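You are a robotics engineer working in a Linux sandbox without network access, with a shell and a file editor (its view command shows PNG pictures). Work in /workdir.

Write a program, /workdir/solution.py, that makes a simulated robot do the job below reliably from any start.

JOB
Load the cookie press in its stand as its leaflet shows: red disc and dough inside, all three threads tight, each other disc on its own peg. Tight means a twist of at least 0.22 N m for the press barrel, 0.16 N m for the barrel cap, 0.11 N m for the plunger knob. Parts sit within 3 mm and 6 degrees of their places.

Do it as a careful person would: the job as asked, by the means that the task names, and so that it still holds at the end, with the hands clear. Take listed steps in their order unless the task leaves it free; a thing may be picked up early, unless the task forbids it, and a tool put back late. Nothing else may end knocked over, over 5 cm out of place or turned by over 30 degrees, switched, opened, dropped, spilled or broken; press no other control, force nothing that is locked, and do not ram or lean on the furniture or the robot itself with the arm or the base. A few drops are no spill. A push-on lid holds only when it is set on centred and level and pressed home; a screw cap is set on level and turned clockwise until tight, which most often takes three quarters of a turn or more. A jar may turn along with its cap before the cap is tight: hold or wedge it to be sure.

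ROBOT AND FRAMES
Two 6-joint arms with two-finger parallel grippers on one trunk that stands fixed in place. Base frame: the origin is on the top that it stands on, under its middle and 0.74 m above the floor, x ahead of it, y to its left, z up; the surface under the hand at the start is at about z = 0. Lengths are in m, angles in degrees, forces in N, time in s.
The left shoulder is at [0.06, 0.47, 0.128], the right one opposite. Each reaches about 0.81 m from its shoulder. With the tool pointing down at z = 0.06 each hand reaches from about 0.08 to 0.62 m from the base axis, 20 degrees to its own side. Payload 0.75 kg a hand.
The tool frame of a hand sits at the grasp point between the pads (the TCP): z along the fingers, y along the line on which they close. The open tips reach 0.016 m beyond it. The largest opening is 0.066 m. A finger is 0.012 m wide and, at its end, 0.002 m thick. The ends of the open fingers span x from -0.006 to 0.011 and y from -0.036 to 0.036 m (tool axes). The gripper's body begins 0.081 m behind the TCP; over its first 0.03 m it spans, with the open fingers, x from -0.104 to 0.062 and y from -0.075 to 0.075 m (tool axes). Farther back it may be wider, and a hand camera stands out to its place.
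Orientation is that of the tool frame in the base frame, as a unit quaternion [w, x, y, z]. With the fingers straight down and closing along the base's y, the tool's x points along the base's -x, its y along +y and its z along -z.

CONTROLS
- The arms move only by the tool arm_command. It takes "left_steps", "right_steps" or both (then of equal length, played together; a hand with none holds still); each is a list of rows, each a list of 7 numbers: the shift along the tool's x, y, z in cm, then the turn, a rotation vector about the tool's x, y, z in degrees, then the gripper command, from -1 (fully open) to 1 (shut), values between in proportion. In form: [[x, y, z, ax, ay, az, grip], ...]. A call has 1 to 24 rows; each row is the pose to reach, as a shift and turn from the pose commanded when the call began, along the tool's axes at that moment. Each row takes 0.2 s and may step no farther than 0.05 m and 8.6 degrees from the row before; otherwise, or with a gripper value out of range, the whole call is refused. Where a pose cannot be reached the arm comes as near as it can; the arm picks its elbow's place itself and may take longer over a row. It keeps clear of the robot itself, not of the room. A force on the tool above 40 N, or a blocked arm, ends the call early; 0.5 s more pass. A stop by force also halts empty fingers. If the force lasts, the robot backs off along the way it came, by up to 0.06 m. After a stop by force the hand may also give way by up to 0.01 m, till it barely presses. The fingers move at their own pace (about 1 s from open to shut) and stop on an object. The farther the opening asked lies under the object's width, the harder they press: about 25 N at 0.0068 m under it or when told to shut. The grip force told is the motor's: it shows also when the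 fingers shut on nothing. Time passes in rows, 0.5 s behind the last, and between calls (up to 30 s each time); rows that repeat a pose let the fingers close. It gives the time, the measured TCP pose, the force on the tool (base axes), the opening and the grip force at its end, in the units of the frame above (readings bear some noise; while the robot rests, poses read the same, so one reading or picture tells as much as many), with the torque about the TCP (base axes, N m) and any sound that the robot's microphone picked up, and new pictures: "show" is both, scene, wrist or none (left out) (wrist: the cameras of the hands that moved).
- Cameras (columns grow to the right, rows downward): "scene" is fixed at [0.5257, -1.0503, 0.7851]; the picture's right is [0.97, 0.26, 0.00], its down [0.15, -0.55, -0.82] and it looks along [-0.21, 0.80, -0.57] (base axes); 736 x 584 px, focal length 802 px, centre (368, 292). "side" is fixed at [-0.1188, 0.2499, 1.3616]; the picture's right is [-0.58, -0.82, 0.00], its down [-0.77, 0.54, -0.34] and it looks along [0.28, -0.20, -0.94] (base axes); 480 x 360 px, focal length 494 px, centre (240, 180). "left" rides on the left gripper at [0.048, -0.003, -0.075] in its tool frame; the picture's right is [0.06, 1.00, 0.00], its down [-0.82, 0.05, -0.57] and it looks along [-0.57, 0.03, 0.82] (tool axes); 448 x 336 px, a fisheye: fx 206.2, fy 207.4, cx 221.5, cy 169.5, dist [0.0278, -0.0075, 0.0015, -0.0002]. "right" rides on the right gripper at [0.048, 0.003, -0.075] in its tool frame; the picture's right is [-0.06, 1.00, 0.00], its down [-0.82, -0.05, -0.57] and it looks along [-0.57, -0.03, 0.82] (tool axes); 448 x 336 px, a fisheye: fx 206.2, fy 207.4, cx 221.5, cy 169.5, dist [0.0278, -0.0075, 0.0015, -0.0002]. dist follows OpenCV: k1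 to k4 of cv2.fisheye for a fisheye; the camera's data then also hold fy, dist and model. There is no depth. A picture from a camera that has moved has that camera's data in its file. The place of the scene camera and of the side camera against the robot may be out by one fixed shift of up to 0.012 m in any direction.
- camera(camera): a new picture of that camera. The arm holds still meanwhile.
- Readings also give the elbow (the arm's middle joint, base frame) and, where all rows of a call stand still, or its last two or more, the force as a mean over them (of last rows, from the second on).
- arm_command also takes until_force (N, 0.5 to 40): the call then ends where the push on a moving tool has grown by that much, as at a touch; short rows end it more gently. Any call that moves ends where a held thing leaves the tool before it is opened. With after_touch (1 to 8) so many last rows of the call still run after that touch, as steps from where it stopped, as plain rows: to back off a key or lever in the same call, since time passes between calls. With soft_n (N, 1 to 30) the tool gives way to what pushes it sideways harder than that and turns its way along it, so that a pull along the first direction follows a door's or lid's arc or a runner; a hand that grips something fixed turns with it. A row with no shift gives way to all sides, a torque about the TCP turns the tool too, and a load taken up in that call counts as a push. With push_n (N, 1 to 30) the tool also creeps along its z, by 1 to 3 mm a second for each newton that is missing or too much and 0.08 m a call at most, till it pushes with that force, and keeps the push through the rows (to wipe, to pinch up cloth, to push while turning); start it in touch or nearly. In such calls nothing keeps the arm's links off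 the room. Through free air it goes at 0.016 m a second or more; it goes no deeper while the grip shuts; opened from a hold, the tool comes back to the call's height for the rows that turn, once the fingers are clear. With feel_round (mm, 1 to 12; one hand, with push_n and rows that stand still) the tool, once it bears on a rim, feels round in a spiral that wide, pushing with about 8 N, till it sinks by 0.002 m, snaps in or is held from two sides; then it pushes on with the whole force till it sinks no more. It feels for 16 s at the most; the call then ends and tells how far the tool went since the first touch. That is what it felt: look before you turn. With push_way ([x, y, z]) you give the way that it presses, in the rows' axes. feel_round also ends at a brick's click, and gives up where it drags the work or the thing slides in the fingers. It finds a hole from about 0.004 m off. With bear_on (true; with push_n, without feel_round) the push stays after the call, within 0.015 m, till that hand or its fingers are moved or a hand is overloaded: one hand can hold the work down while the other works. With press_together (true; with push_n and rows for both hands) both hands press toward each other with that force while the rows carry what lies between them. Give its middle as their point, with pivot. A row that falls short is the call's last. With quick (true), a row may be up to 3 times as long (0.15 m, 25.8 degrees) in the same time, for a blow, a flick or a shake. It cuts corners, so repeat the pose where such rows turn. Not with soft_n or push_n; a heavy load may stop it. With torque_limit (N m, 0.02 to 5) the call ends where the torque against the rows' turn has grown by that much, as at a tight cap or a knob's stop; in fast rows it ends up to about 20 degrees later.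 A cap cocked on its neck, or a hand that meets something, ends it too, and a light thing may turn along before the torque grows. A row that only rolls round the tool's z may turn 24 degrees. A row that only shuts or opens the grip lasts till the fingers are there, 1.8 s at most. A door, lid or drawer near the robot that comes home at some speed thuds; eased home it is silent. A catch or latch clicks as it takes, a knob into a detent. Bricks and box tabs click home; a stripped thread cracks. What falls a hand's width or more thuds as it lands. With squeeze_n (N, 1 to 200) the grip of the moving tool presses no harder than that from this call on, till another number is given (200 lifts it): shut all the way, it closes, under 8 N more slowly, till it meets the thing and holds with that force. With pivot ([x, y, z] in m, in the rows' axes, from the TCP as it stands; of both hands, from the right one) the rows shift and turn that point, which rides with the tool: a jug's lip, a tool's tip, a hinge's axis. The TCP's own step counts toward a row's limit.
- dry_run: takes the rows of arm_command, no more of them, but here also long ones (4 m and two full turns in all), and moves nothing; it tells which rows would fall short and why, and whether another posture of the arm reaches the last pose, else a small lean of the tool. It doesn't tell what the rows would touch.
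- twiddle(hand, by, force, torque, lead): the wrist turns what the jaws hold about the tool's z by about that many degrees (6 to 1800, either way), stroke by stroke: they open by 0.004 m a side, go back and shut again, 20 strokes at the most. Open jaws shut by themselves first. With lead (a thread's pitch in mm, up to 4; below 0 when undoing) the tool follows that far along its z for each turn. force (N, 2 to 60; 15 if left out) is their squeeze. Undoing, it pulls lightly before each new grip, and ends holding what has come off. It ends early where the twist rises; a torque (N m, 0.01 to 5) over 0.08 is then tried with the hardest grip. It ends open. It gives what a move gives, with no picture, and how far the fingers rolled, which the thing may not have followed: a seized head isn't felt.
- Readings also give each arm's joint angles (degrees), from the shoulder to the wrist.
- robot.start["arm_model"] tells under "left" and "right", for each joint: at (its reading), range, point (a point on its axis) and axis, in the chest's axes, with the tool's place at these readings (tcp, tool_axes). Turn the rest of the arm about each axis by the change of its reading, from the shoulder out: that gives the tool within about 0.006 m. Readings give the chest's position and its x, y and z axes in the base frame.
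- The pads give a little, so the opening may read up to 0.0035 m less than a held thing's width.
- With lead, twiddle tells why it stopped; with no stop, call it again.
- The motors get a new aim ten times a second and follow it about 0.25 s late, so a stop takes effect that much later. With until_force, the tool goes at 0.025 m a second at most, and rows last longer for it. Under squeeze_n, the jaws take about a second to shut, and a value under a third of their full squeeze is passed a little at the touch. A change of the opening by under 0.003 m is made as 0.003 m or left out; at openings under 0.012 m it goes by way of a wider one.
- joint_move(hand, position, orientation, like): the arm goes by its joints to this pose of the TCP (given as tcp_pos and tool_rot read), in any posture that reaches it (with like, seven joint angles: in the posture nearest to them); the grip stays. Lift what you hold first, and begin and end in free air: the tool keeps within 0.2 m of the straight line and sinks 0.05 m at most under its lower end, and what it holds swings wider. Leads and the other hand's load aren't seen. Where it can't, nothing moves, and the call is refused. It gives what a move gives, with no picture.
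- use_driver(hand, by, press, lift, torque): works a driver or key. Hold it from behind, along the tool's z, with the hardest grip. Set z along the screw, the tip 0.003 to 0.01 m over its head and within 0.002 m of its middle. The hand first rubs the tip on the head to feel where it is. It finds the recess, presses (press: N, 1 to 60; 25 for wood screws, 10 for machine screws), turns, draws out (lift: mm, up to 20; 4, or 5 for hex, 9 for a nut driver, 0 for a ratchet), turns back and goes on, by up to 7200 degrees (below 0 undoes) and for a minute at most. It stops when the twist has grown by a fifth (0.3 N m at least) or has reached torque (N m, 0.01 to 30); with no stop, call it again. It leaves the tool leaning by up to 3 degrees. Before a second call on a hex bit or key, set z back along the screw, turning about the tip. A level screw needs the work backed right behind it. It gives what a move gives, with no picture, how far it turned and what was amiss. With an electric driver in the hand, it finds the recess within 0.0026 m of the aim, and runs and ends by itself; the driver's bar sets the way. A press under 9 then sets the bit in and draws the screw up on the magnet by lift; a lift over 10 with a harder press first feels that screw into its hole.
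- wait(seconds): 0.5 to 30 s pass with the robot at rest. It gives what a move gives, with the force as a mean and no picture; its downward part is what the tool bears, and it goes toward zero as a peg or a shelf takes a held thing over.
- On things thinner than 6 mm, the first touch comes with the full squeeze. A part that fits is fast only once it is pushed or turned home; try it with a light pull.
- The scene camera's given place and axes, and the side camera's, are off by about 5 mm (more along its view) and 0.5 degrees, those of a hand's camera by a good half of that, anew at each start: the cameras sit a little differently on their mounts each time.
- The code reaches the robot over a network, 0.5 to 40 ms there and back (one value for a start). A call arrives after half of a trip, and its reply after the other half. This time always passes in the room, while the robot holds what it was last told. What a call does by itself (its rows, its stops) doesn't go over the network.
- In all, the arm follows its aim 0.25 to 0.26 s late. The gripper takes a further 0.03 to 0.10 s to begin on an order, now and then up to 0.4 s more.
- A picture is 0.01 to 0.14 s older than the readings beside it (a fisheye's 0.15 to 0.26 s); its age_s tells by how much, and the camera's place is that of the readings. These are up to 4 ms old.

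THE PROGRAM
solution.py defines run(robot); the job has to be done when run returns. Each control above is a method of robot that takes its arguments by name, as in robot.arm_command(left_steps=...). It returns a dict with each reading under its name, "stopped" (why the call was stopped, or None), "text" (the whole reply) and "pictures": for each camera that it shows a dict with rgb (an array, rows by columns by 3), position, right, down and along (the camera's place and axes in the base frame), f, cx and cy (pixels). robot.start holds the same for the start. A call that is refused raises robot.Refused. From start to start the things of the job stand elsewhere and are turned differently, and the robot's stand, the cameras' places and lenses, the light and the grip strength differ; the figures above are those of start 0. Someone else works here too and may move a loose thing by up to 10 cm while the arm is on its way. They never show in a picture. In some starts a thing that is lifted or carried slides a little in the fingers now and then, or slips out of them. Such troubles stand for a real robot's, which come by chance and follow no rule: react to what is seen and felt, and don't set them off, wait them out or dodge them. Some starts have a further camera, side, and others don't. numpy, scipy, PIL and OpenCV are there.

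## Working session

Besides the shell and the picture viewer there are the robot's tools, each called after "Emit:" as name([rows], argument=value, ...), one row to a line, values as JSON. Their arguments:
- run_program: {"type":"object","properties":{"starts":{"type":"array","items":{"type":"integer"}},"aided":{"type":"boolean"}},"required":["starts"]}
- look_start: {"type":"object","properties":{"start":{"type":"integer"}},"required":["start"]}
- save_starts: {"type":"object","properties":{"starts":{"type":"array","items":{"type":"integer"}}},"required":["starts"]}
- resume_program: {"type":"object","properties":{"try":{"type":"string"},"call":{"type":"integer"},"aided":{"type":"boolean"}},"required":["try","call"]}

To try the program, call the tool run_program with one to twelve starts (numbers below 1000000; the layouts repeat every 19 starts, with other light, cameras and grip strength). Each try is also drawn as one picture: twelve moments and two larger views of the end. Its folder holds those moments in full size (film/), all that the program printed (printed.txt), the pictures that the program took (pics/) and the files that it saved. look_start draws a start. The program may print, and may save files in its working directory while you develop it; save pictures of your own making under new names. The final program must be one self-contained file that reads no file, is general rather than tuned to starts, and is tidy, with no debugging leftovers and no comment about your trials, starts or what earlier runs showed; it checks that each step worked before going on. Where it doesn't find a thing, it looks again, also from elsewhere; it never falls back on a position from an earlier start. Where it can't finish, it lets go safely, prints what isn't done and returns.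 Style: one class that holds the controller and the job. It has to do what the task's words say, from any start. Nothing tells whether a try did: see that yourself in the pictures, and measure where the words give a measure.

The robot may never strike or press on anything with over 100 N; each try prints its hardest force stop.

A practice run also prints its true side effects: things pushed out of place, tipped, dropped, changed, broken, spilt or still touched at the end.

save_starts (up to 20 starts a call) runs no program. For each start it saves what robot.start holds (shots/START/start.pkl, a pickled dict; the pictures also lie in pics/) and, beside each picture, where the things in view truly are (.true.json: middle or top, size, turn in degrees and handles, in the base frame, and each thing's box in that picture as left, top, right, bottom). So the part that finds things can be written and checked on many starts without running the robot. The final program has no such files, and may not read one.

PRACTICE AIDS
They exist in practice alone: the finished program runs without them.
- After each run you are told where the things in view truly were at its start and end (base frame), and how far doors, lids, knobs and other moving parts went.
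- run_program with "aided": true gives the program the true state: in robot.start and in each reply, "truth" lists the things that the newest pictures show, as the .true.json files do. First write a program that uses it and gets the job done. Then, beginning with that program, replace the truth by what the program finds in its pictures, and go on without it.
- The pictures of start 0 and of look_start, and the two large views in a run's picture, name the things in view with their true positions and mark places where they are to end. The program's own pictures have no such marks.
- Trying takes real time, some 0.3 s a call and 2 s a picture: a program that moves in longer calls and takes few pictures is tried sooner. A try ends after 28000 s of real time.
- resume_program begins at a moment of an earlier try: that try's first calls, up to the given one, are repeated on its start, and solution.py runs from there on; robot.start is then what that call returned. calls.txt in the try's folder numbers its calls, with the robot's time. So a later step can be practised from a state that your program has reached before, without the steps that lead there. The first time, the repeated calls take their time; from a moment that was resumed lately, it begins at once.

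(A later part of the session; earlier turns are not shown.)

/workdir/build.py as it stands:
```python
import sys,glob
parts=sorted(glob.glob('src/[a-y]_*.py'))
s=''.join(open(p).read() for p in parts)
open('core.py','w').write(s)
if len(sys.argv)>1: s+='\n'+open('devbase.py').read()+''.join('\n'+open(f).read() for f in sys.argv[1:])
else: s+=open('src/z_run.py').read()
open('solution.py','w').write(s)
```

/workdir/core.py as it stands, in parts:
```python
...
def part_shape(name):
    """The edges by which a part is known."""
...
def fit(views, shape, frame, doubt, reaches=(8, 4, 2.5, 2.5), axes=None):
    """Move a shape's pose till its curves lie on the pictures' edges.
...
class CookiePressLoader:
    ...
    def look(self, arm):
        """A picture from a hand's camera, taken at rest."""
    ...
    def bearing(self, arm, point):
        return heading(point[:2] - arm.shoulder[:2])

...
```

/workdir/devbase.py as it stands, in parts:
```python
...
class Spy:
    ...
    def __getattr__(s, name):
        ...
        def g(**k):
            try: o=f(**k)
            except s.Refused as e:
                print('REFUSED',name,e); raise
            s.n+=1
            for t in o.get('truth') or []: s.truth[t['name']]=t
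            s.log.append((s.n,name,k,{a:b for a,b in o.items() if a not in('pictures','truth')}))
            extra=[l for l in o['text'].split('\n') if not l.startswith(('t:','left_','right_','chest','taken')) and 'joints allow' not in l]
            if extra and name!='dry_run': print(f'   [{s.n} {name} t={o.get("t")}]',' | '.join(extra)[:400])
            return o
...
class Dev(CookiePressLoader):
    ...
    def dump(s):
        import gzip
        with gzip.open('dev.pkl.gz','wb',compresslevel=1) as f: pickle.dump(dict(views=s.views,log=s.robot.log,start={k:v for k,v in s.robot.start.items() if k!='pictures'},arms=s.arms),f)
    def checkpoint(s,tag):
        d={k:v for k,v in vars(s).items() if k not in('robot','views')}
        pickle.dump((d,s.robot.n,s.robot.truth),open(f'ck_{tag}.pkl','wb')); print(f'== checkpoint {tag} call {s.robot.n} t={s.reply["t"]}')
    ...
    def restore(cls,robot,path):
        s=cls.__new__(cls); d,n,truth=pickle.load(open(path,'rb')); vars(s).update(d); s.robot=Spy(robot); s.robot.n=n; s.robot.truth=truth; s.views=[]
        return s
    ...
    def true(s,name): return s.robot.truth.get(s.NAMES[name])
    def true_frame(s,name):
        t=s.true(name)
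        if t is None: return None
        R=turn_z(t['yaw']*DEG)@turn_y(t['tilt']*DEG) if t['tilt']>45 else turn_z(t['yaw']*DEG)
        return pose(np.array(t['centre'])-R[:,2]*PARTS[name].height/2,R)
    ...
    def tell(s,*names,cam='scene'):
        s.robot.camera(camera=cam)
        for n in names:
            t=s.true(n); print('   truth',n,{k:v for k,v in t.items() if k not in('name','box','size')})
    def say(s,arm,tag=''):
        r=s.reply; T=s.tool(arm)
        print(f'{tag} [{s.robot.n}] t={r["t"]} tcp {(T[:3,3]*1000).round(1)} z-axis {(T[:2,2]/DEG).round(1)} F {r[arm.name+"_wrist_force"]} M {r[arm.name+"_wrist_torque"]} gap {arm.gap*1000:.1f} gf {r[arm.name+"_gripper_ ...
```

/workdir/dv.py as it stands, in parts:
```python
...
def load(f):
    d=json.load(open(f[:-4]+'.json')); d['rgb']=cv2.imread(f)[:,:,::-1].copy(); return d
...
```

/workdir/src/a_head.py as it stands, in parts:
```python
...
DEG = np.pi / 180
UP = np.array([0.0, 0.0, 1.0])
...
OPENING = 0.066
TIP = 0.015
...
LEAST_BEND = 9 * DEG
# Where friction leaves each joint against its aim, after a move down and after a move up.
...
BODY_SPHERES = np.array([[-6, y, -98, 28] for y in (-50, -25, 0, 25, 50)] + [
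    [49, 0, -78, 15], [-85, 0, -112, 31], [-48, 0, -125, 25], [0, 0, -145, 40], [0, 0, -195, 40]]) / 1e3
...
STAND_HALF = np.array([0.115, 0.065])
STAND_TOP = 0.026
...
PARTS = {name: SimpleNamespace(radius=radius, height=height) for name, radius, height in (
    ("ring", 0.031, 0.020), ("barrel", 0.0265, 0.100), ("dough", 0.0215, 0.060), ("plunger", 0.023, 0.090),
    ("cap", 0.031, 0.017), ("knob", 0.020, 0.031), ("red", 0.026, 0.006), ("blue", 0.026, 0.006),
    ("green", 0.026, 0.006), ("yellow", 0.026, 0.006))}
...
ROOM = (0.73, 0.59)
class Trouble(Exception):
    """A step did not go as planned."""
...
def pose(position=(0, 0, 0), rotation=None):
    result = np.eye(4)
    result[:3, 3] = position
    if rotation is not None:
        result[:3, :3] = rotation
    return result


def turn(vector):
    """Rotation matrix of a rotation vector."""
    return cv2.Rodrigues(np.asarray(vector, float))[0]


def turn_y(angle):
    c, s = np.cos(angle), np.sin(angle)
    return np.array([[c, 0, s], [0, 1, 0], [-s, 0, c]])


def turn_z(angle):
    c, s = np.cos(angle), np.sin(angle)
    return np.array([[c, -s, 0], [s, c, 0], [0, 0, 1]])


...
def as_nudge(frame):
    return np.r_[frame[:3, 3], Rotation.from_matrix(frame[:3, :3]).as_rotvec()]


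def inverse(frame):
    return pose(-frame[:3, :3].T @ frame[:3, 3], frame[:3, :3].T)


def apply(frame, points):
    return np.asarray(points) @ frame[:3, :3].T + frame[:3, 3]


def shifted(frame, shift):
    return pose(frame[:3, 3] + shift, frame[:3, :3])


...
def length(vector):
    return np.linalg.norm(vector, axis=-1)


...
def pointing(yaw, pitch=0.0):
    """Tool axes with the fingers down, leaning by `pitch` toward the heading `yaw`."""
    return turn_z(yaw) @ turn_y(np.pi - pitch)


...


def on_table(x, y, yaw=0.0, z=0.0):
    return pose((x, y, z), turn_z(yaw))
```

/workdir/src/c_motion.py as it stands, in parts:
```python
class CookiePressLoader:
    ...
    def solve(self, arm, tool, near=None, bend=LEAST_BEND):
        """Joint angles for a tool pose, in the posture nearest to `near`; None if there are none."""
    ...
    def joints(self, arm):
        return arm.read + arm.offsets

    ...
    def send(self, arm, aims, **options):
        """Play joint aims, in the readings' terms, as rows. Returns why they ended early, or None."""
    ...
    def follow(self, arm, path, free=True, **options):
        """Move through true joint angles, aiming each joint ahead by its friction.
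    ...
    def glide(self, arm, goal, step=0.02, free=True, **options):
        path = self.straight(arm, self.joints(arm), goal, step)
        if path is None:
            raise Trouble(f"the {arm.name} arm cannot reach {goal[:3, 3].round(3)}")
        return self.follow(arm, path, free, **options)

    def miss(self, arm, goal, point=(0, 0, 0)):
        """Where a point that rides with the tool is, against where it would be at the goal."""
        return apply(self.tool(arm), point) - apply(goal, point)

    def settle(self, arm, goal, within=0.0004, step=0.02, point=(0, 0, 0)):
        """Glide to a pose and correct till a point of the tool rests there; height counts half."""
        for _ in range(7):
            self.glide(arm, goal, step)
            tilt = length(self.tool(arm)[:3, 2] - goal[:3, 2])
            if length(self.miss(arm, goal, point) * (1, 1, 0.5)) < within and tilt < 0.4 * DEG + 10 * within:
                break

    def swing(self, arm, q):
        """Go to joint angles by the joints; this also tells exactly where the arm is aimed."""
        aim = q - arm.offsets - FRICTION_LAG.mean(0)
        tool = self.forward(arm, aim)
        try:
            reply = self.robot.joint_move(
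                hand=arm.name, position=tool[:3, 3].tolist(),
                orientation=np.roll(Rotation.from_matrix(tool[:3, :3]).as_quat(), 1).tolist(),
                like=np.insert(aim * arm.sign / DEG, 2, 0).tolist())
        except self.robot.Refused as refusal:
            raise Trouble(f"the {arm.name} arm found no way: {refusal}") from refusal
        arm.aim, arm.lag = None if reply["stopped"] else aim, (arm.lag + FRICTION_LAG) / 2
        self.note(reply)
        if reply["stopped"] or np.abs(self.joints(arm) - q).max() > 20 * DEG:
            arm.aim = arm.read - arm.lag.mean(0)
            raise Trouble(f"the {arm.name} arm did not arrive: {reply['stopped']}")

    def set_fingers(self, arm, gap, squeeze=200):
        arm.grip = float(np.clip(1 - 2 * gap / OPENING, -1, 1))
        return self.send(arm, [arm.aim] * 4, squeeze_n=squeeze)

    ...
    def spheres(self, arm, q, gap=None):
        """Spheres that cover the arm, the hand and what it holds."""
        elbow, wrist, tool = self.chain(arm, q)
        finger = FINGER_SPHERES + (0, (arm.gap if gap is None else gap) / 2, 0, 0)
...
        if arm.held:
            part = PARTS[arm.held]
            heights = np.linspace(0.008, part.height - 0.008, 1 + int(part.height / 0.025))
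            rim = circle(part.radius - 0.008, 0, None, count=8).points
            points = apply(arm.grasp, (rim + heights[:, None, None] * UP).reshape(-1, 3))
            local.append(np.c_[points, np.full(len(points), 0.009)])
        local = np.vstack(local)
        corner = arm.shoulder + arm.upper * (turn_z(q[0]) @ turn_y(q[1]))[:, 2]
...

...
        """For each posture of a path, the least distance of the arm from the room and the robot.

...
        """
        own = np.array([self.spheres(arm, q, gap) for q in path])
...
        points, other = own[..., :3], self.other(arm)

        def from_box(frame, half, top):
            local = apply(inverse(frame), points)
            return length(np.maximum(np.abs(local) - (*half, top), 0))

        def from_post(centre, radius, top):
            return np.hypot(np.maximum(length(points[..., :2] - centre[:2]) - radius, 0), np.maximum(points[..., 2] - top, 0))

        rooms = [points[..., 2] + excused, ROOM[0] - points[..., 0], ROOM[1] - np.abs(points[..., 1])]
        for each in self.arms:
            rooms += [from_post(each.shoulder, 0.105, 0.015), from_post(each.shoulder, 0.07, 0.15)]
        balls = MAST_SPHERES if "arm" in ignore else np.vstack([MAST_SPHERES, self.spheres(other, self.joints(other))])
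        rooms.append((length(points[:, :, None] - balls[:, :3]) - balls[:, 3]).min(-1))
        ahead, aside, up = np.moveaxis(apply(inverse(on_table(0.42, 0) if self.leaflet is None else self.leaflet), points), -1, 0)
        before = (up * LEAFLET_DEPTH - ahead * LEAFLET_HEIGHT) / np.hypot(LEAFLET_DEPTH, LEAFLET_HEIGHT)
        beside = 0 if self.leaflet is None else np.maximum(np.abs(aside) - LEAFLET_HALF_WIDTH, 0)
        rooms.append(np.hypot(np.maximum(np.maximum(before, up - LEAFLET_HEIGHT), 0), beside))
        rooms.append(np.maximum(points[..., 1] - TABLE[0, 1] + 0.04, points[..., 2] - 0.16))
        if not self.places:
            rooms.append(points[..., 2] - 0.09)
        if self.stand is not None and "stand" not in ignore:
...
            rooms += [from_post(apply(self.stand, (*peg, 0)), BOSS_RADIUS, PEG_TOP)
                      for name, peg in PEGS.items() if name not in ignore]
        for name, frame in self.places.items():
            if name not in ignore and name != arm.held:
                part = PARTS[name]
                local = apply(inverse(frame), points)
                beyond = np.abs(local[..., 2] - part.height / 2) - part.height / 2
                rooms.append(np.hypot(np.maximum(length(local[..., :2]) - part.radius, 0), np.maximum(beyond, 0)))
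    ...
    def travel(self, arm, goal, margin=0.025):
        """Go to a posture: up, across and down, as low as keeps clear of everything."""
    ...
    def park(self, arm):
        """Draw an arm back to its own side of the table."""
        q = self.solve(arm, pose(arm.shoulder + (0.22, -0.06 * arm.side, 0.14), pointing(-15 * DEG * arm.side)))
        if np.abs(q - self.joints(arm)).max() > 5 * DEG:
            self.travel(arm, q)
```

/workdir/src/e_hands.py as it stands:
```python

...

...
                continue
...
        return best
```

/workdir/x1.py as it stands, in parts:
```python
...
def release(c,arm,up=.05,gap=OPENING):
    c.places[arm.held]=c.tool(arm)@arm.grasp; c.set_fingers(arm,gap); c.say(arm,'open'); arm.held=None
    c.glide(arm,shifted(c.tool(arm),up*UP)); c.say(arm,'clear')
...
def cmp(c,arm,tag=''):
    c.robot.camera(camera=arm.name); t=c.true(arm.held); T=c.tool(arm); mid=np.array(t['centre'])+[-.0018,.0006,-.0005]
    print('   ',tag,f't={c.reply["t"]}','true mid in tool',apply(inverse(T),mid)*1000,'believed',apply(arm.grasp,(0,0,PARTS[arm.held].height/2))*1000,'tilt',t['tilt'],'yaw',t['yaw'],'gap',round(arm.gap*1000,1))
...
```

View /workdir/v/a.png

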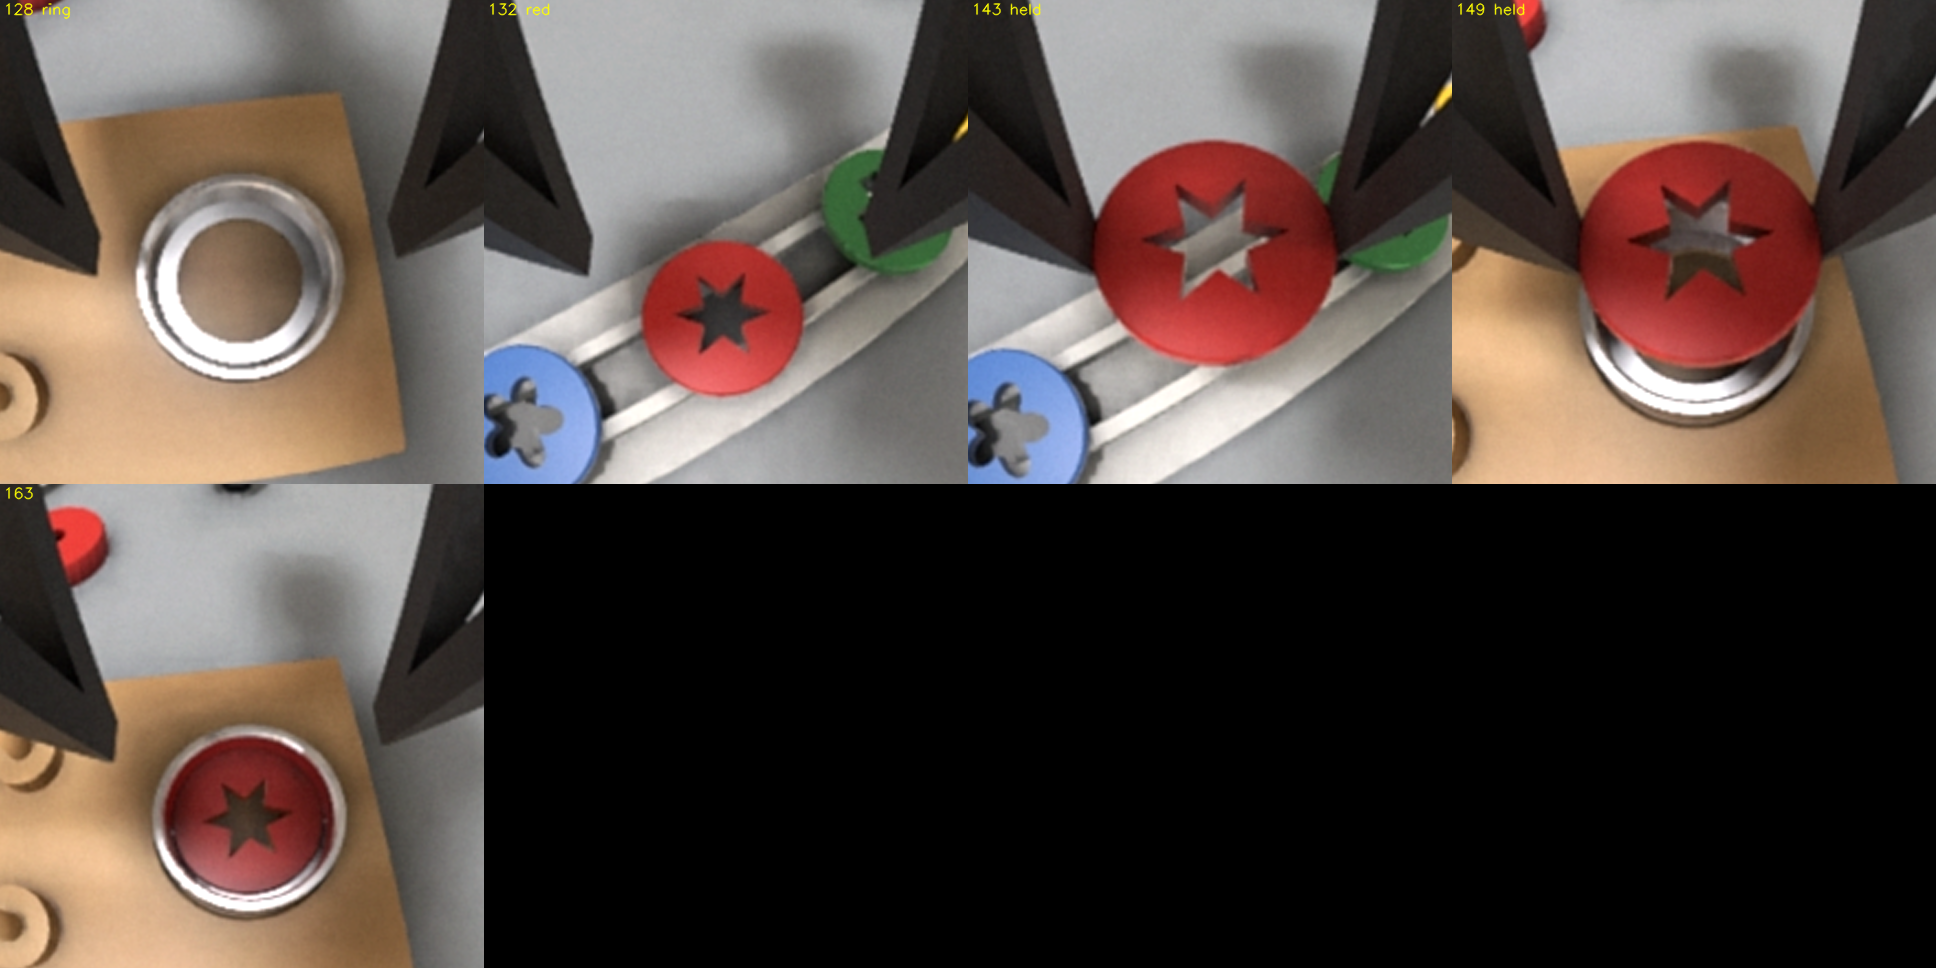

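```bash
cd /workdir && python3 - <<'EOF'
s=open('src/c_motion.py').read()
s=s.replace('''        local = [finger, finger * (1, -1, 1, 1), BODY_SPHERES]
''','''        local = [BODY_SPHERES, np.stack([finger, finger * (1, -1, 1, 1)], axis=1).reshape(-1, 4)]
''')
s=s.replace('''        return np.vstack([np.c_[apply(tool, local[:, :3]), local[:, 3]], np.r_[corner, 0.02],
                          np.c_[np.linspace(elbow, wrist, 8)[:-1], np.full(7, 0.04)]])''','''        return np.vstack([np.r_[corner, 0.02], np.c_[np.linspace(elbow, wrist, 8)[:-1], np.full(7, 0.04)],
                          np.c_[apply(tool, local[:, :3]), local[:, 3]]])''')
s=s.replace('''    def clearance(self, arm, path, ignore=(), gap=None):
        """For each posture of a path, the least distance of the arm from the room and the robot."""
        own = np.array([self.spheres(arm, q, gap) for q in path])
''','''    def clearance(self, arm, path, ignore=(), gap=None, landing=False):
        """For each posture of a path, the least distance of the arm from the room and the robot.

        When `landing`, the fingertips and what they hold may come down to the table or the stand.
        """
        own = np.array([self.spheres(arm, q, gap) for q in path])
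        excused = 0.02 * landing * (own[..., 3] < 0.01)
''')
s=s.replace("rooms = [points[..., 2], ROOM","rooms = [points[..., 2] + excused, ROOM")
s=s.replace("rooms.append(from_box(self.stand, STAND_HALF, STAND_TOP))","rooms.append(from_box(self.stand, STAND_HALF, STAND_TOP) + excused)")
open('src/c_motion.py','w').write(s)
s=open('src/a_head.py').read()
s=s.replace('''def on_table(x, y''','''def grasp_frame(height, lean):
    """A part's frame in the tool frame, when the pads hold it at `height` and lean from its axis."""
    axes = pointing(0, lean)
    return inverse(pose(height * UP - axes @ PAD, axes))


def on_table(x, y''')
s=s.replace("TIP = 0.015\n","TIP = 0.015\nPAD = np.array([0.004, 0, 0.010])\n")
open('src/a_head.py','w').write(s)
open('src/e_hands.py','w').write('''
    # ------------------------------------------------------------ choosing grasps

    def stance(self, arm, frame, grasp, rise, ignore, gap=OPENING, spins=None):
        """The best tool pose for holding a part at `frame`, with a free way up by `rise`, and its cost."""
        best = SimpleNamespace(cost=np.inf)
        for spin in np.arange(0, 360, 15) * DEG if spins is None else spins:
            tool = frame @ on_table(0, 0, spin) @ inverse(grasp)
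            path = [self.solve(arm, shifted(tool, z * UP)) for z in (0, rise / 2, rise)]
            if abs(tool[2, 1]) > 0.2 or any(q is None for q in path):
                continue
            q = np.array(path)
            cost = (0.8 * np.abs(q[:, 3]).max() + 0.25 * np.abs(q[:, 5]).max()
                    + 6 * max(25 * DEG - np.abs(q[:, 4]).min(), 0) + 2 * max(30 * DEG - q[:, 2].min(), 0))
            if cost < best.cost and np.ptp(q, axis=0).max() < 50 * DEG:
                room = self.clearance(arm, path, ignore, gap, landing=True).min()
                cost += 150 * max(0.015 - room, 0) if room > 0.001 else np.inf
                if cost < best.cost:
                    best = SimpleNamespace(cost=cost, tool=tool, spin=spin, q=path[0], room=room)
        return best
''')
EOF
sed -i 's/^PAD=.*//' x1.py
cat > e4.py <<'EOF'
def run(robot):
    c=Dev.restore(robot,'/workdir/runs/019_start0/ck_red.pkl'); L,R=c.arms
    try:
        c.park(R); print(L.limits/DEG)
        F0=c.true_frame('barrel'); P=c.places['ring'][:3,3].copy(); opts=[]
        for flip in (0,1):
            F=F0@pose((0,0,.1),turn_y(np.pi)) if flip else F0
            for lean in (45,60,75,-45,-60,-75):
                G=grasp_frame(.065,lean*DEG)
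                a=c.stance(L,F,G,.06,['barrel'],spins=(0,np.pi))
                if a.cost==np.inf: continue
                b=c.stance(L,on_table(*P[:2],0,.031),G,.04,['ring','red','barrel'])
                print(flip,lean,a.cost,b.cost); opts.append((a.cost+b.cost,F,G,a,b))
        _,F,G,a,b=min(opts,key=lambda o:o[0]); print(a.q/DEG,b.q/DEG,a.room,b.room)
        c.set_fingers(L,OPENING); c.travel(L,c.solve(L,shifted(a.tool,.06*UP))); v=c.look(L); c.views[-1]['tag']='barrel'
        r=fit([v],part_shape('barrel'),F,[.005,.005,.0005,1e-4,1e-4,.05]); print('seen',(r.pose[:3,3]-F[:3,3])*1000,r.share); F=r.pose
        g=F@on_table(0,0,a.spin)@inverse(G); c.settle(L,shifted(g,.035*UP),.001); c.settle(L,g,.001,step=.01); c.set_fingers(L,0); c.say(L,'shut')
        L.held='barrel'; L.grasp=G; c.glide(L,shifted(g,.06*UP)); cmp(c,L)
        c.travel(L,c.solve(L,shifted(b.tool,.04*UP))); cmp(c,L); c.checkpoint('over')
        v=c.look(L); c.views[-1]['tag']='held'; T=c.tool(L); r=fit([v],part_shape('barrel'),T@G,[.002,.002,.002,.03,.03,1e-4]); print('in hand',as_nudge(inverse(T@G)@r.pose)*[1000,1000,1000,57.3,57.3,57.3],r.share,r.visible)
        c.settle(L,shifted(b.tool,.014*UP),.0006,point=G[:3,3]); cmp(c,L); c.look(L)
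        c.glide(L,shifted(b.tool,-.002*UP),step=.003,free=False); c.say(L); print(c.miss(L,b.tool,G[:3,3])*1000); c.tell('barrel','ring'); c.look(L)
        release(c,L,.04); c.tell('barrel','ring','stand'); c.look(L); c.checkpoint('barrel')
    except Exception: traceback.print_exc(file=sys.stdout)
    c.dump()
EOF
python3 build.py x1.py e4.py
```

```text
(no output)
```

Emit:
resume_program(try="019_start0", call=163, aided=true)

```text
start 0: the program ran to its end; ended at 177 s after 20 calls; force stops 0; side effects: press barrel is still touched; picture: runs/020_start0/film.png
truly, at the start (base frame, m): press stand middle [0.207, -0.053, 0.028], turned 155.0 degrees; nose ring middle [0.43, 0.34, 0.01], turned -38.0 degrees; blue disc middle [0.234, -0.242, 0.016], turned -112.0 degrees; red disc middle [0.302, -0.269, 0.016], turned -112.0 degrees; green disc middle [0.371, -0.297, 0.016], turned -112.0 degrees; yellow disc middle [0.44, -0.324, 0.016], turned -112.0 degrees; chilled dough log middle [0.257, 0.248, 0.034], turned -75.0 degrees; press plunger middle [0.138, 0.116, 0.045], turned 68.0 degrees; press barrel middle [0.481, 0.205, 0.026], turned -3.0 degrees; barrel cap middle [0.26, 0.122, 0.009], turned 176.0 degrees; plunger knob middle [0.39, 0.127, 0.016], turned -73.0 degrees; white saucer middle [0.257, 0.248, 0.007], turned -75.0 degrees; ribbed drainer middle [0.337, -0.283, 0.007], turned -112.0 degrees; press leaflet middle [0.634, -0.03, 0.133], turned -90.0 degrees
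truly, at the end (base frame, m): press stand middle [0.208, -0.051, 0.028], turned 156.0 degrees; nose ring middle [0.271, -0.078, 0.032], turned -72.0 degrees; blue disc middle [0.234, -0.242, 0.016], turned -112.0 degrees; red disc middle [0.271, -0.077, 0.028], turned -85.0 degrees; green disc middle [0.371, -0.297, 0.016], turned -112.0 degrees; yellow disc middle [0.44, -0.324, 0.016], turned -112.0 degrees; chilled dough log middle [0.257, 0.248, 0.034], turned -75.0 degrees; press plunger middle [0.138, 0.116, 0.045], turned 68.0 degrees; press barrel middle [0.483, 0.209, 0.165], turned 173.0 degrees; barrel cap middle [0.26, 0.122, 0.009], turned 176.0 degrees; plunger knob middle [0.39, 0.127, 0.016], turned -73.0 degrees; white saucer middle [0.257, 0.248, 0.007], turned -75.0 degrees; sugar bee middle [0.305, -0.58, 0.038], turned 0.0 degrees; sugar bee middle [0.253, -0.58, 0.038], turned 0.0 degrees; cake pillar middle [0.357, -0.58, 0.05], turned -90.0 degrees; ribbed drainer middle [0.337, -0.283, 0.007], turned -112.0 degrees
[[-175.  175.]
 [-104.   70.]
 [   2.  178.]
 [-175.  175.]
 [-105.  126.]
 [-175.  175.]]
0 -75 0.7673008833854171 1.6576553025204206
1 45 1.6920378363211572 0.8220926199589111
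1 60 1.0297930580322374 1.2689277448668268
1 75 0.7749442892309155 0.337303309507542
1 -45 1.523343495156889 1.0396374824178014
1 -60 0.7421674357063253 1.2072228848561712
1 -75 0.32530073424851524 1.6576553025204206
[-36.89  23.84  96.35  11.23  47.83 139.43] [-66.07  25.29 111.79  16.01 -32.93 -11.21] 0.04128112393382761 0.02540337651874284
seen [-0.83 -0.35 -1.96] 0.6979166666666666
shut [179] t=174.3 tcp [457.6 206.9  33. ] z-axis [14.7 -1. ] F [1.7, -1.0, 0.2] M [-0.05, -0.06, -0.02] gap 51.7 gf 25.4 stop None
     t=175.7 true mid in tool [18.92 -1.24 12.15] believed [18.49  0.   13.88] tilt 90 yaw 110.0 gap 51.7
REFUSED joint_move it found no way there; nothing moved
Traceback (most recent call last):
  File "solution.py", line 536, in swing
    reply = self.robot.joint_move(
  File "solution.py", line 803, in g
    try: o=f(**k)
           ~^^^^^
Refused: it found no way there; nothing moved

The above exception was the direct cause of the following exception:

Traceback (most recent call last):
  File "solution.py", line 911, in run
    c.travel(L,c.solve(L,shifted(b.tool,.04*UP))); cmp(c,L); c.checkpoint('over')
    ~~~~~~~~^^^^^^^^^^^^^^^^^^^^^^^^^^^^^^^^^^^^^
  File "solution.py", line 645, in travel
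    self.swing(arm, q)
    ~~~~~~~~~~^^^^^^^^
  File "solution.py", line 541, in swing
    raise Trouble(f"the {arm.name} arm found no way: {refusal}") from refusal
<run_path>.Trouble: the left arm found no way: it found no way there; nothing moved
```

```bash
cd /workdir && tail -3 runs/020_start0/calls.txt; python3 - <<'EOF'
s=open('/workdir/devbase.py').read()
s=s.replace("print('REFUSED',name,e); raise","print('REFUSED',name,e,{a:np.round(b,3).tolist() for a,b in k.items() if a in('position','like')}); raise")
open('/workdir/devbase.py','w').write(s)
s=open('/workdir/e4.py').read()
s=s.replace("        c.travel(L,c.solve(L,shifted(b.tool,.04*UP))); cmp","""        c.checkpoint('lifted'); pickle.dump((G,a,b),open('ab.pkl','wb'))
        try: c.travel(L,c.solve(L,shifted(b.tool,.04*UP)))
        except Trouble:
            q0=c.joints(L); q1=c.solve(L,shifted(b.tool,.09*UP)); print(q0/DEG,q1/DEG)
            for q in np.linspace(q0,q1,6)[1:]:
                print(c.tool(L)[:3,3],c.clearance(L,[q])); c.swing(L,q)
            c.travel(L,c.solve(L,shifted(b.tool,.04*UP)))
        cmp""")
open('/workdir/e4.py','w').write(s)
EOF
python3 build.py x1.py e4.py
```

```text
180 175.7 s arm_command
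181 175.7 s camera
182 177.3 s arm_command
```

Emit:
resume_program(try="019_start0", call=163, aided=true)

```text
start 0: the program ran to its end; ended at 196 s after 44 calls; force stops 0; side effects: none; picture: runs/021_start0/film.png
truly, at the start (base frame, m): press stand middle [0.207, -0.053, 0.028], turned 155.0 degrees; nose ring middle [0.43, 0.34, 0.01], turned -38.0 degrees; blue disc middle [0.234, -0.242, 0.016], turned -112.0 degrees; red disc middle [0.302, -0.269, 0.016], turned -112.0 degrees; green disc middle [0.371, -0.297, 0.016], turned -112.0 degrees; yellow disc middle [0.44, -0.324, 0.016], turned -112.0 degrees; chilled dough log middle [0.257, 0.248, 0.034], turned -75.0 degrees; press plunger middle [0.138, 0.116, 0.045], turned 68.0 degrees; press barrel middle [0.481, 0.205, 0.026], turned -3.0 degrees; barrel cap middle [0.26, 0.122, 0.009], turned 176.0 degrees; plunger knob middle [0.39, 0.127, 0.016], turned -73.0 degrees; white saucer middle [0.257, 0.248, 0.007], turned -75.0 degrees; ribbed drainer middle [0.337, -0.283, 0.007], turned -112.0 degrees; press leaflet middle [0.634, -0.03, 0.133], turned -90.0 degrees
truly, at the end (base frame, m): press stand middle [0.208, -0.051, 0.028], turned 156.0 degrees; nose ring middle [0.269, -0.078, 0.032], turned -72.0 degrees; blue disc middle [0.234, -0.242, 0.016], turned -112.0 degrees; red disc middle [0.27, -0.077, 0.028], turned -85.0 degrees; green disc middle [0.371, -0.297, 0.016], turned -112.0 degrees; yellow disc middle [0.44, -0.324, 0.016], turned -112.0 degrees; chilled dough log middle [0.257, 0.248, 0.034], turned -75.0 degrees; press plunger middle [0.138, 0.116, 0.045], turned 68.0 degrees; press barrel middle [0.276, -0.086, 0.086], turned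 107.0 degrees; barrel cap middle [0.26, 0.122, 0.009], turned 176.0 degrees; plunger knob middle [0.39, 0.127, 0.016], turned -73.0 degrees; ribbed drainer middle [0.337, -0.283, 0.007], turned -112.0 degrees; sugar bee middle [0.305, -0.58, 0.038], turned 0.0 degrees; sugar bee middle [0.253, -0.58, 0.038], turned 0.0 degrees; cake pillar middle [0.357, -0.58, 0.05], turned -90.0 degrees; sugar bee middle [0.305, -0.635, 0.038], turned 0.0 degrees
[[-175.  175.]
 [-104.   70.]
 [   2.  178.]
 [-175.  175.]
 [-105.  126.]
 [-175.  175.]]
0 -75 0.7673008833854171 1.6576553025204206
1 45 1.6920378363211572 0.8220926199589111
1 60 1.0297930580322374 1.2689277448668268
1 75 0.7749442892309155 0.337303309507542
1 -45 1.523343495156889 1.0396374824178014
1 -60 0.7421674357063253 1.2072228848561712
1 -75 0.32530073424851524 1.6576553025204206
[-36.89  23.84  96.35  11.23  47.83 139.43] [-66.07  25.29 111.79  16.01 -32.93 -11.21] 0.04128112393382761 0.02540337651874284
seen [-0.74 -0.28 -2.01] 0.65625
shut [175] t=170.7 tcp [458.9 205.6  32.4] z-axis [15.  -0.8] F [1.2, -1.1, 0.4] M [0.01, 0.01, -0.05] gap 51.7 gf 25.7 stop None
     t=172.2 true mid in tool [18.05 -1.89 10.7 ] believed [18.49  0.   13.88] tilt 90 yaw -39.0 gap 51.7
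== checkpoint lifted call 177 t=172.2
REFUSED joint_move it found no way there; nothing moved {'position': [0.273, -0.067, 0.178], 'like': [65.836, 16.205, 0.0, 109.309, -19.146, -22.767, 13.66]}
[-37.02  15.29  82.31   9.78  70.16 141.91] [-66.07  14.4  107.75  27.44 -18.98 -23.82]
[0.46 0.21 0.17] [0.08]
[0.46 0.15 0.16] [0.1]
[0.44 0.08 0.16] [0.1]
[0.41 0.02 0.16] [0.08]
[ 0.35 -0.03  0.17] [0.07]
     t=180.4 true mid in tool [17.61  0.52 11.11] believed [18.49  0.   13.88] tilt 180 yaw 105.0 gap 51.7
== checkpoint over call 185 t=180.4
in hand [-1.08  0.15  1.6  -0.68 -0.19 -0.  ] 0.5568181818181818 88.0
     t=188.0 true mid in tool [16.85 -0.13 11.73] believed [18.49  0.   13.88] tilt 180 yaw 105.0 gap 51.7
 [198] t=190.8 tcp [266.8 -70.6 110. ] z-axis [ 14.4 -53.8] F [0.9, 0.9, 8.6] M [0.13, 0.05, -0.01] gap 51.7 gf 24.6 stop None
[-0.11 -3.05  7.84]
   truth barrel {'centre': [0.27, -0.078, 0.092], 'yaw': 105.0, 'tilt': 179, 'foot_top_z': [0.041, 0.143]}
   truth ring {'centre': [0.271, -0.078, 0.032], 'yaw': -72.0, 'tilt': 0, 'foot_top_z': [0.022, 0.042]}
open [202] t=193.8 tcp [266.7 -70.6 110. ] z-axis [ 14.4 -53.8] F [0.6, -0.2, -0.4] M [0.11, 0.01, -0.03] gap 65.8 gf 0.4 stop None
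clear [203] t=195.3 tcp [266.7 -70.7 152.1] z-axis [ 14.3 -53.8] F [0.2, -0.9, -2.2] M [-0.11, 0.0, -0.01] gap 65.8 gf 0.0 stop None
   truth barrel {'centre': [0.276, -0.086, 0.086], 'yaw': 107.0, 'tilt': 166, 'foot_top_z': [0.029, 0.143]}
   truth ring {'centre': [0.269, -0.078, 0.032], 'yaw': -72.0, 'tilt': 0, 'foot_top_z': [0.022, 0.042]}
   truth stand {'centre': [0.208, -0.051, 0.028], 'yaw': 156.0, 'tilt': 0, 'foot_top_z': [0.0, 0.055]}
== checkpoint barrel call 206 t=196.3
```

```bash
cd /workdir && python3 - <<'EOF'
s=open('src/c_motion.py').read()
s=s.replace('''    def swing(self, arm, q):
        """Go to joint angles by the joints; this also tells exactly where the arm is aimed."""
''','''    def swing(self, arm, q, splits=3):
        """Go to joint angles by the joints; this also tells exactly where the arm is aimed."""
''')
s=s.replace('''            raise Trouble(f"the {arm.name} arm found no way: {refusal}") from refusal
''','''            if not splits:
                raise Trouble(f"the {arm.name} arm found no way: {refusal}") from refusal
            for stop in ((self.joints(arm) + q) / 2, q):
                self.swing(arm, stop, splits - 1)
            return
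''')
open('src/c_motion.py','w').write(s)
EOF
cat >> x1.py <<'EOF'
def ease(c,arm,F,radius,way,depth,tilt=8*DEG,back=.003,over=.0015,log=True):
    """F: part frame, upright, with its foot at the rim; way: horizontal unit vector of the low edge"""
    edge=F[:3,3]+radius*way; axis=np.cross(UP,way); G=inverse(arm.grasp)
    def at(a,s,z): return pose(edge+s*way+z*UP,turn(axis*a))@pose(-edge)@F@G
    def run(keys,n):
        path=[c.joints(arm)]
        for a,b in zip(keys,keys[1:]):
            for k in np.linspace(a,b,n+1)[1:]: path.append(c.solve(arm,at(*k),path[-1]))
        c.follow(arm,path[1:],free=False)
        if log: P=c.tool(arm)@arm.grasp; print('    ',(P[:3,3]-F[:3,3])*1000,'tilt',P[:2,2]/DEG,c.reply[arm.name+'_wrist_force'])
    c.settle(arm,at(tilt,-back,.004),.0008,point=arm.grasp[:3,3])
    run([(tilt,-back,.004),(tilt,-back,-.004)],3)
    run([(tilt,-back,-.004),(tilt,over,-.006)],4)
    run([(tilt,over,-.006),(0,over,-.006)],6)
    run([(0,over,-.006),(0,over/2,-depth)],3)
EOF
cat > e4.py <<'EOF'
def run(robot):
    c=Dev.restore(robot,'/workdir/runs/021_start0/ck_over.pkl'); L,R=c.arms
    G,a,b=pickle.load(open('/workdir/runs/021_start0/ab.pkl','rb'))
    try:
        L.grasp=shifted(G,(-.0012,0,-.0015)); F0=b.tool@G; x=b.tool[:3,2]*(1,1,0); x/=length(x); y=np.cross(UP,x)
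        for e in ((0,0),(1.5,0),(0,1.5),(-1.5,0),(0,-1.5)):
            c.robot.camera(camera='scene'); P=np.array(c.true('ring')['centre'])+(-.0018,.0006,.01)
            F=pose(P+(e[0]*x+e[1]*y)/1000,F0[:3,:3]); c.glide(L,shifted(F,.01*UP)@inverse(L.grasp))
            ease(c,L,F,.0265,x,.013); c.robot.camera(camera='scene'); t=c.true('barrel')
            print(e,'true',t['centre'],t['foot_top_z'],t['tilt'],'ring',c.true('ring')['centre'],c.true('stand')['centre'])
            if e==(0,0): c.checkpoint('in')
            c.glide(L,shifted(c.tool(L),.025*UP),step=.005,free=False); c.tell('ring'); cmp(c,L)
    except Exception: traceback.print_exc(file=sys.stdout)
    c.dump()
EOF
python3 build.py x1.py e4.py
```

```text
(no output)
```

Emit:
resume_program(try="021_start0", call=185, aided=true)

```text
start 0: the program ran to its end; ended at 242 s after 68 calls; force stops 0; side effects: press barrel is still touched; picture: runs/022_start0/film.png
truly, at the start (base frame, m): press stand middle [0.207, -0.053, 0.028], turned 155.0 degrees; nose ring middle [0.43, 0.34, 0.01], turned -38.0 degrees; blue disc middle [0.234, -0.242, 0.016], turned -112.0 degrees; red disc middle [0.302, -0.269, 0.016], turned -112.0 degrees; green disc middle [0.371, -0.297, 0.016], turned -112.0 degrees; yellow disc middle [0.44, -0.324, 0.016], turned -112.0 degrees; chilled dough log middle [0.257, 0.248, 0.034], turned -75.0 degrees; press plunger middle [0.138, 0.116, 0.045], turned 68.0 degrees; press barrel middle [0.481, 0.205, 0.026], turned -3.0 degrees; barrel cap middle [0.26, 0.122, 0.009], turned 176.0 degrees; plunger knob middle [0.39, 0.127, 0.016], turned -73.0 degrees; white saucer middle [0.257, 0.248, 0.007], turned -75.0 degrees; ribbed drainer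 middle [0.337, -0.283, 0.007], turned -112.0 degrees; press leaflet middle [0.634, -0.03, 0.133], turned -90.0 degrees
truly, at the end (base frame, m): press stand middle [0.208, -0.051, 0.028], turned 156.0 degrees; nose ring middle [0.269, -0.079, 0.032], turned -73.0 degrees; blue disc middle [0.234, -0.242, 0.016], turned -112.0 degrees; red disc middle [0.27, -0.079, 0.028], turned -86.0 degrees; green disc middle [0.371, -0.297, 0.016], turned -112.0 degrees; yellow disc middle [0.44, -0.324, 0.016], turned -112.0 degrees; chilled dough log middle [0.257, 0.248, 0.034], turned -75.0 degrees; press plunger middle [0.138, 0.116, 0.045], turned 68.0 degrees; press barrel middle [0.269, -0.078, 0.108], turned 106.0 degrees; barrel cap middle [0.26, 0.122, 0.009], turned 176.0 degrees; plunger knob middle [0.39, 0.127, 0.016], turned -73.0 degrees; ribbed drainer middle [0.337, -0.283, 0.007], turned -112.0 degrees; sugar bee middle [0.305, -0.58, 0.038], turned 0.0 degrees; sugar bee middle [0.253, -0.58, 0.038], turned 0.0 degrees; cake pillar middle [0.357, -0.58, 0.05], turned -90.0 degrees; sugar bee middle [0.305, -0.635, 0.038], turned 0.0 degrees
 checkpoint in call 195 t=190.5
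   truth ring {'centre': [0.271, -0.078, 0.032], 'yaw': -72.0, 'tilt': 0, 'foot_top_z': [0.022, 0.042]}
     t=192.2 true mid in tool [16.78  0.73 11.16] believed [17.29  0.   12.38] tilt 180 yaw 105.0 gap 51.7
     [-2.18  4.17 -1.81] tilt [ 2.61 -7.9 ] [0.8, -1.1, 0.9]
     [ 0.46 -2.27 -1.42] tilt [ 0.88 -7.88] [-1.4, 4.4, 0.5]
     [ 0.95 -0.33 -8.75] tilt [ 0.51 -0.39] [0.5, -1.0, 0.5]
     [ -0.16  -0.13 -11.98] tilt [0.18 0.04] [-0.6, 0.0, 4.1]
(1.5, 0) true [0.271, -0.079, 0.081] [0.031, 0.131] 180 ring [0.271, -0.079, 0.032] [0.208, -0.051, 0.028]
   truth ring {'centre': [0.271, -0.079, 0.032], 'yaw': -72.0, 'tilt': 0, 'foot_top_z': [0.022, 0.042]}
     t=202.1 true mid in tool [16.84  0.37 11.04] believed [17.29  0.   12.38] tilt 180 yaw 105.0 gap 51.7
     [-0.77  3.07 -0.52] tilt [ 1.71 -8.1 ] [-0.5, -0.6, 0.8]
     [-0.17 -2.17 -1.37] tilt [ 2.27 -7.59] [-1.2, 4.1, 1.2]
     [-0.04 -0.5  -6.54] tilt [-0.45 -0.46] [0.1, -1.2, 0.8]
     [ -0.91  -0.34 -12.  ] tilt [-0.03 -0.24] [-0.6, -0.4, 2.4]
(0, 1.5) true [0.271, -0.078, 0.081] [0.031, 0.131] 180 ring [0.271, -0.079, 0.032] [0.208, -0.051, 0.028]
   truth ring {'centre': [0.271, -0.078, 0.032], 'yaw': -72.0, 'tilt': 0, 'foot_top_z': [0.022, 0.042]}
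     t=213.1 true mid in tool [16.56  0.77 11.1 ] believed [17.29  0.   12.38] tilt 179 yaw 105.0 gap 51.7
     [-0.01  2.97 -0.71] tilt [ 2.27 -7.67] [1.1, -0.5, 0.5]
     [ 0.18 -1.49 -3.36] tilt [ 2.55 -7.88] [-0.9, 1.7, -1.3]
     [-0.75 -2.89 -7.08] tilt [ 0.34 -0.07] [0.0, -1.1, 1.4]
     [ -1.2   -2.25 -12.15] tilt [0.12 0.2 ] [0.0, -0.5, 2.4]
(-1.5, 0) true [0.269, -0.078, 0.081] [0.031, 0.131] 180 ring [0.27, -0.078, 0.032] [0.208, -0.051, 0.028]
   truth ring {'centre': [0.27, -0.078, 0.032], 'yaw': -73.0, 'tilt': 0, 'foot_top_z': [0.022, 0.042]}
     t=228.5 true mid in tool [16.39 -0.15 11.67] believed [17.29  0.   12.38] tilt 180 yaw 105.0 gap 51.7
     [-0.81  1.82 -1.04] tilt [ 2.6  -7.46] [0.2, 0.4, 2.3]
     [-0.23 -0.72 -3.4 ] tilt [ 2.35 -7.81] [-1.1, 2.6, -0.3]
     [ 1.45 -0.92 -7.02] tilt [ 0.24 -0.08] [0.5, -0.8, 0.6]
     [  0.48  -1.1  -11.63] tilt [0.53 0.5 ] [-0.7, 1.4, 2.9]
(0, -1.5) true [0.269, -0.078, 0.081] [0.031, 0.132] 179 ring [0.269, -0.079, 0.032] [0.208, -0.051, 0.028]
   truth ring {'centre': [0.269, -0.079, 0.032], 'yaw': -73.0, 'tilt': 0, 'foot_top_z': [0.022, 0.042]}
     t=242.2 true mid in tool [17.29  0.07 11.09] believed [17.29  0.   12.38] tilt 179 yaw 106.0 gap 51.7
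```

```bash
cd /workdir && head -c 1500 runs/022_start0/printed.txt
```

```text
     [-1.21  3.17 -2.02] tilt [ 2.51 -7.7 ] [0.5, -0.5, 1.7]
     [-0.63  0.24 -5.73] tilt [ 2.64 -7.91] [-0.6, 2.5, 1.4]
     [-0.   -0.13 -8.21] tilt [ 0.31 -0.01] [1.1, -0.4, 0.9]
     [  0.15  -0.98 -11.62] tilt [0.33 0.38] [-0.5, -0.4, 3.8]
(0, 0) true [0.271, -0.078, 0.081] [0.031, 0.132] 179 ring [0.271, -0.078, 0.032] [0.208, -0.051, 0.028]
== checkpoint in call 195 t=190.5
   truth ring {'centre': [0.271, -0.078, 0.032], 'yaw': -72.0, 'tilt': 0, 'foot_top_z': [0.022, 0.042]}
     t=192.2 true mid in tool [16.78  0.73 11.16] believed [17.29  0.   12.38] tilt 180 yaw 105.0 gap 51.7
     [-2.18  4.17 -1.81] tilt [ 2.61 -7.9 ] [0.8, -1.1, 0.9]
     [ 0.46 -2.27 -1.42] tilt [ 0.88 -7.88] [-1.4, 4.4, 0.5]
     [ 0.95 -0.33 -8.75] tilt [ 0.51 -0.39] [0.5, -1.0, 0.5]
     [ -0.16  -0.13 -11.98] tilt [0.18 0.04] [-0.6, 0.0, 4.1]
(1.5, 0) true [0.271, -0.079, 0.081] [0.031, 0.131] 180 ring [0.271, -0.079, 0.032] [0.208, -0.051, 0.028]
   truth ring {'centre': [0.271, -0.079, 0.032], 'yaw': -72.0, 'tilt': 0, 'foot_top_z': [0.022, 0.042]}
     t=202.1 true mid in tool [16.84  0.37 11.04] believed [17.29  0.   12.38] tilt 180 yaw 105.0 gap 51.7
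     [-0.77  3.07 -0.52] tilt [ 1.71 -8.1 ] [-0.5, -0.6, 0.8]
     [-0.17 -2.17 -1.37] tilt [ 2.27 -7.59] [-1.2, 4.1, 1.2]
     [-0.04 -0.5  -6.54] tilt [-0.45 -0.46] [0.1, -1.2, 0.8]
     [ -0.91  -0.34 -12.  ] tilt [-0.03 -0.24] [-0.6, -0.4, 2.4]
(0, 1.5) true [0.271, -0.078, 0.081] [0.031, 0.131] 180 ring [0.271, -0.079, 0.032] [0.208, 
```

```bash
cd /workdir && cat >> x1.py <<'EOF'
def roll(c,arm,deg,n=None,**k):
    n=n or max(1,int(abs(deg)/7)+1); aims=[arm.aim+np.eye(6)[5]*deg*DEG*s for s in np.linspace(0,1,n+1)[1:]]; return c.send(arm,aims+aims[-1:],**k)
def twist(c,arm,names,tag=''):
    c.robot.camera(camera='scene'); r=c.reply
    print(f'{tag} q6 {arm.read[5]/DEG:.1f} lag {(arm.aim-arm.read)[5]/DEG:.1f} Mz {r[arm.name+"_wrist_torque"][2]} Fz {r[arm.name+"_wrist_force"][2]} z {c.tool(arm)[2,3]*1000:.1f} gap {arm.gap*1000:.1f} |',' | '.join(f"{n} {c.true(n)['yaw']:.0f} {c.true(n)['foot_top_z'][0]} t{c.true(n)['tilt']}" for n in names))
def topgrasp(c,arm,name,h,spin,gap=OPENING,squeeze=200,up=.05):
    c.robot.camera(camera='scene'); t=c.true(name); P=np.array([t['centre'][0]-.0018,t['centre'][1]+.0006,t['centre'][2]-PARTS[name].height/2]); c.places[name]=pose(P)
    R_=pointing(c.bearing(arm,P))@turn_z(spin*DEG); g=pose(P+h*UP-R_@np.array([.001,0,.010]),R_); c.set_fingers(arm,gap)
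    c.travel(arm,c.solve(arm,shifted(g,up*UP))); c.look(arm); c.settle(arm,g,.0006,step=.01); c.set_fingers(arm,0,squeeze); c.say(arm,'shut'); return g
EOF
cat > e4.py <<'EOF'
def run(robot):
    c=Dev.restore(robot,'/workdir/runs/022_start0/ck_in.pkl'); L,R=c.arms
    try:
        release(c,L,.06); c.tell('barrel'); c.park(L)
        g=topgrasp(c,R,'barrel',.08,-150); c.checkpoint('top')
        for k in range(10): roll(c,R,30); twist(c,R,['barrel','ring'])
        c.glide(R,shifted(c.tool(R),.01*UP),free=False); twist(c,R,['barrel','ring'],'lift')
    except Exception: traceback.print_exc(file=sys.stdout)
    c.dump()
EOF
python3 build.py x1.py e4.py
```

```text
(no output)
```

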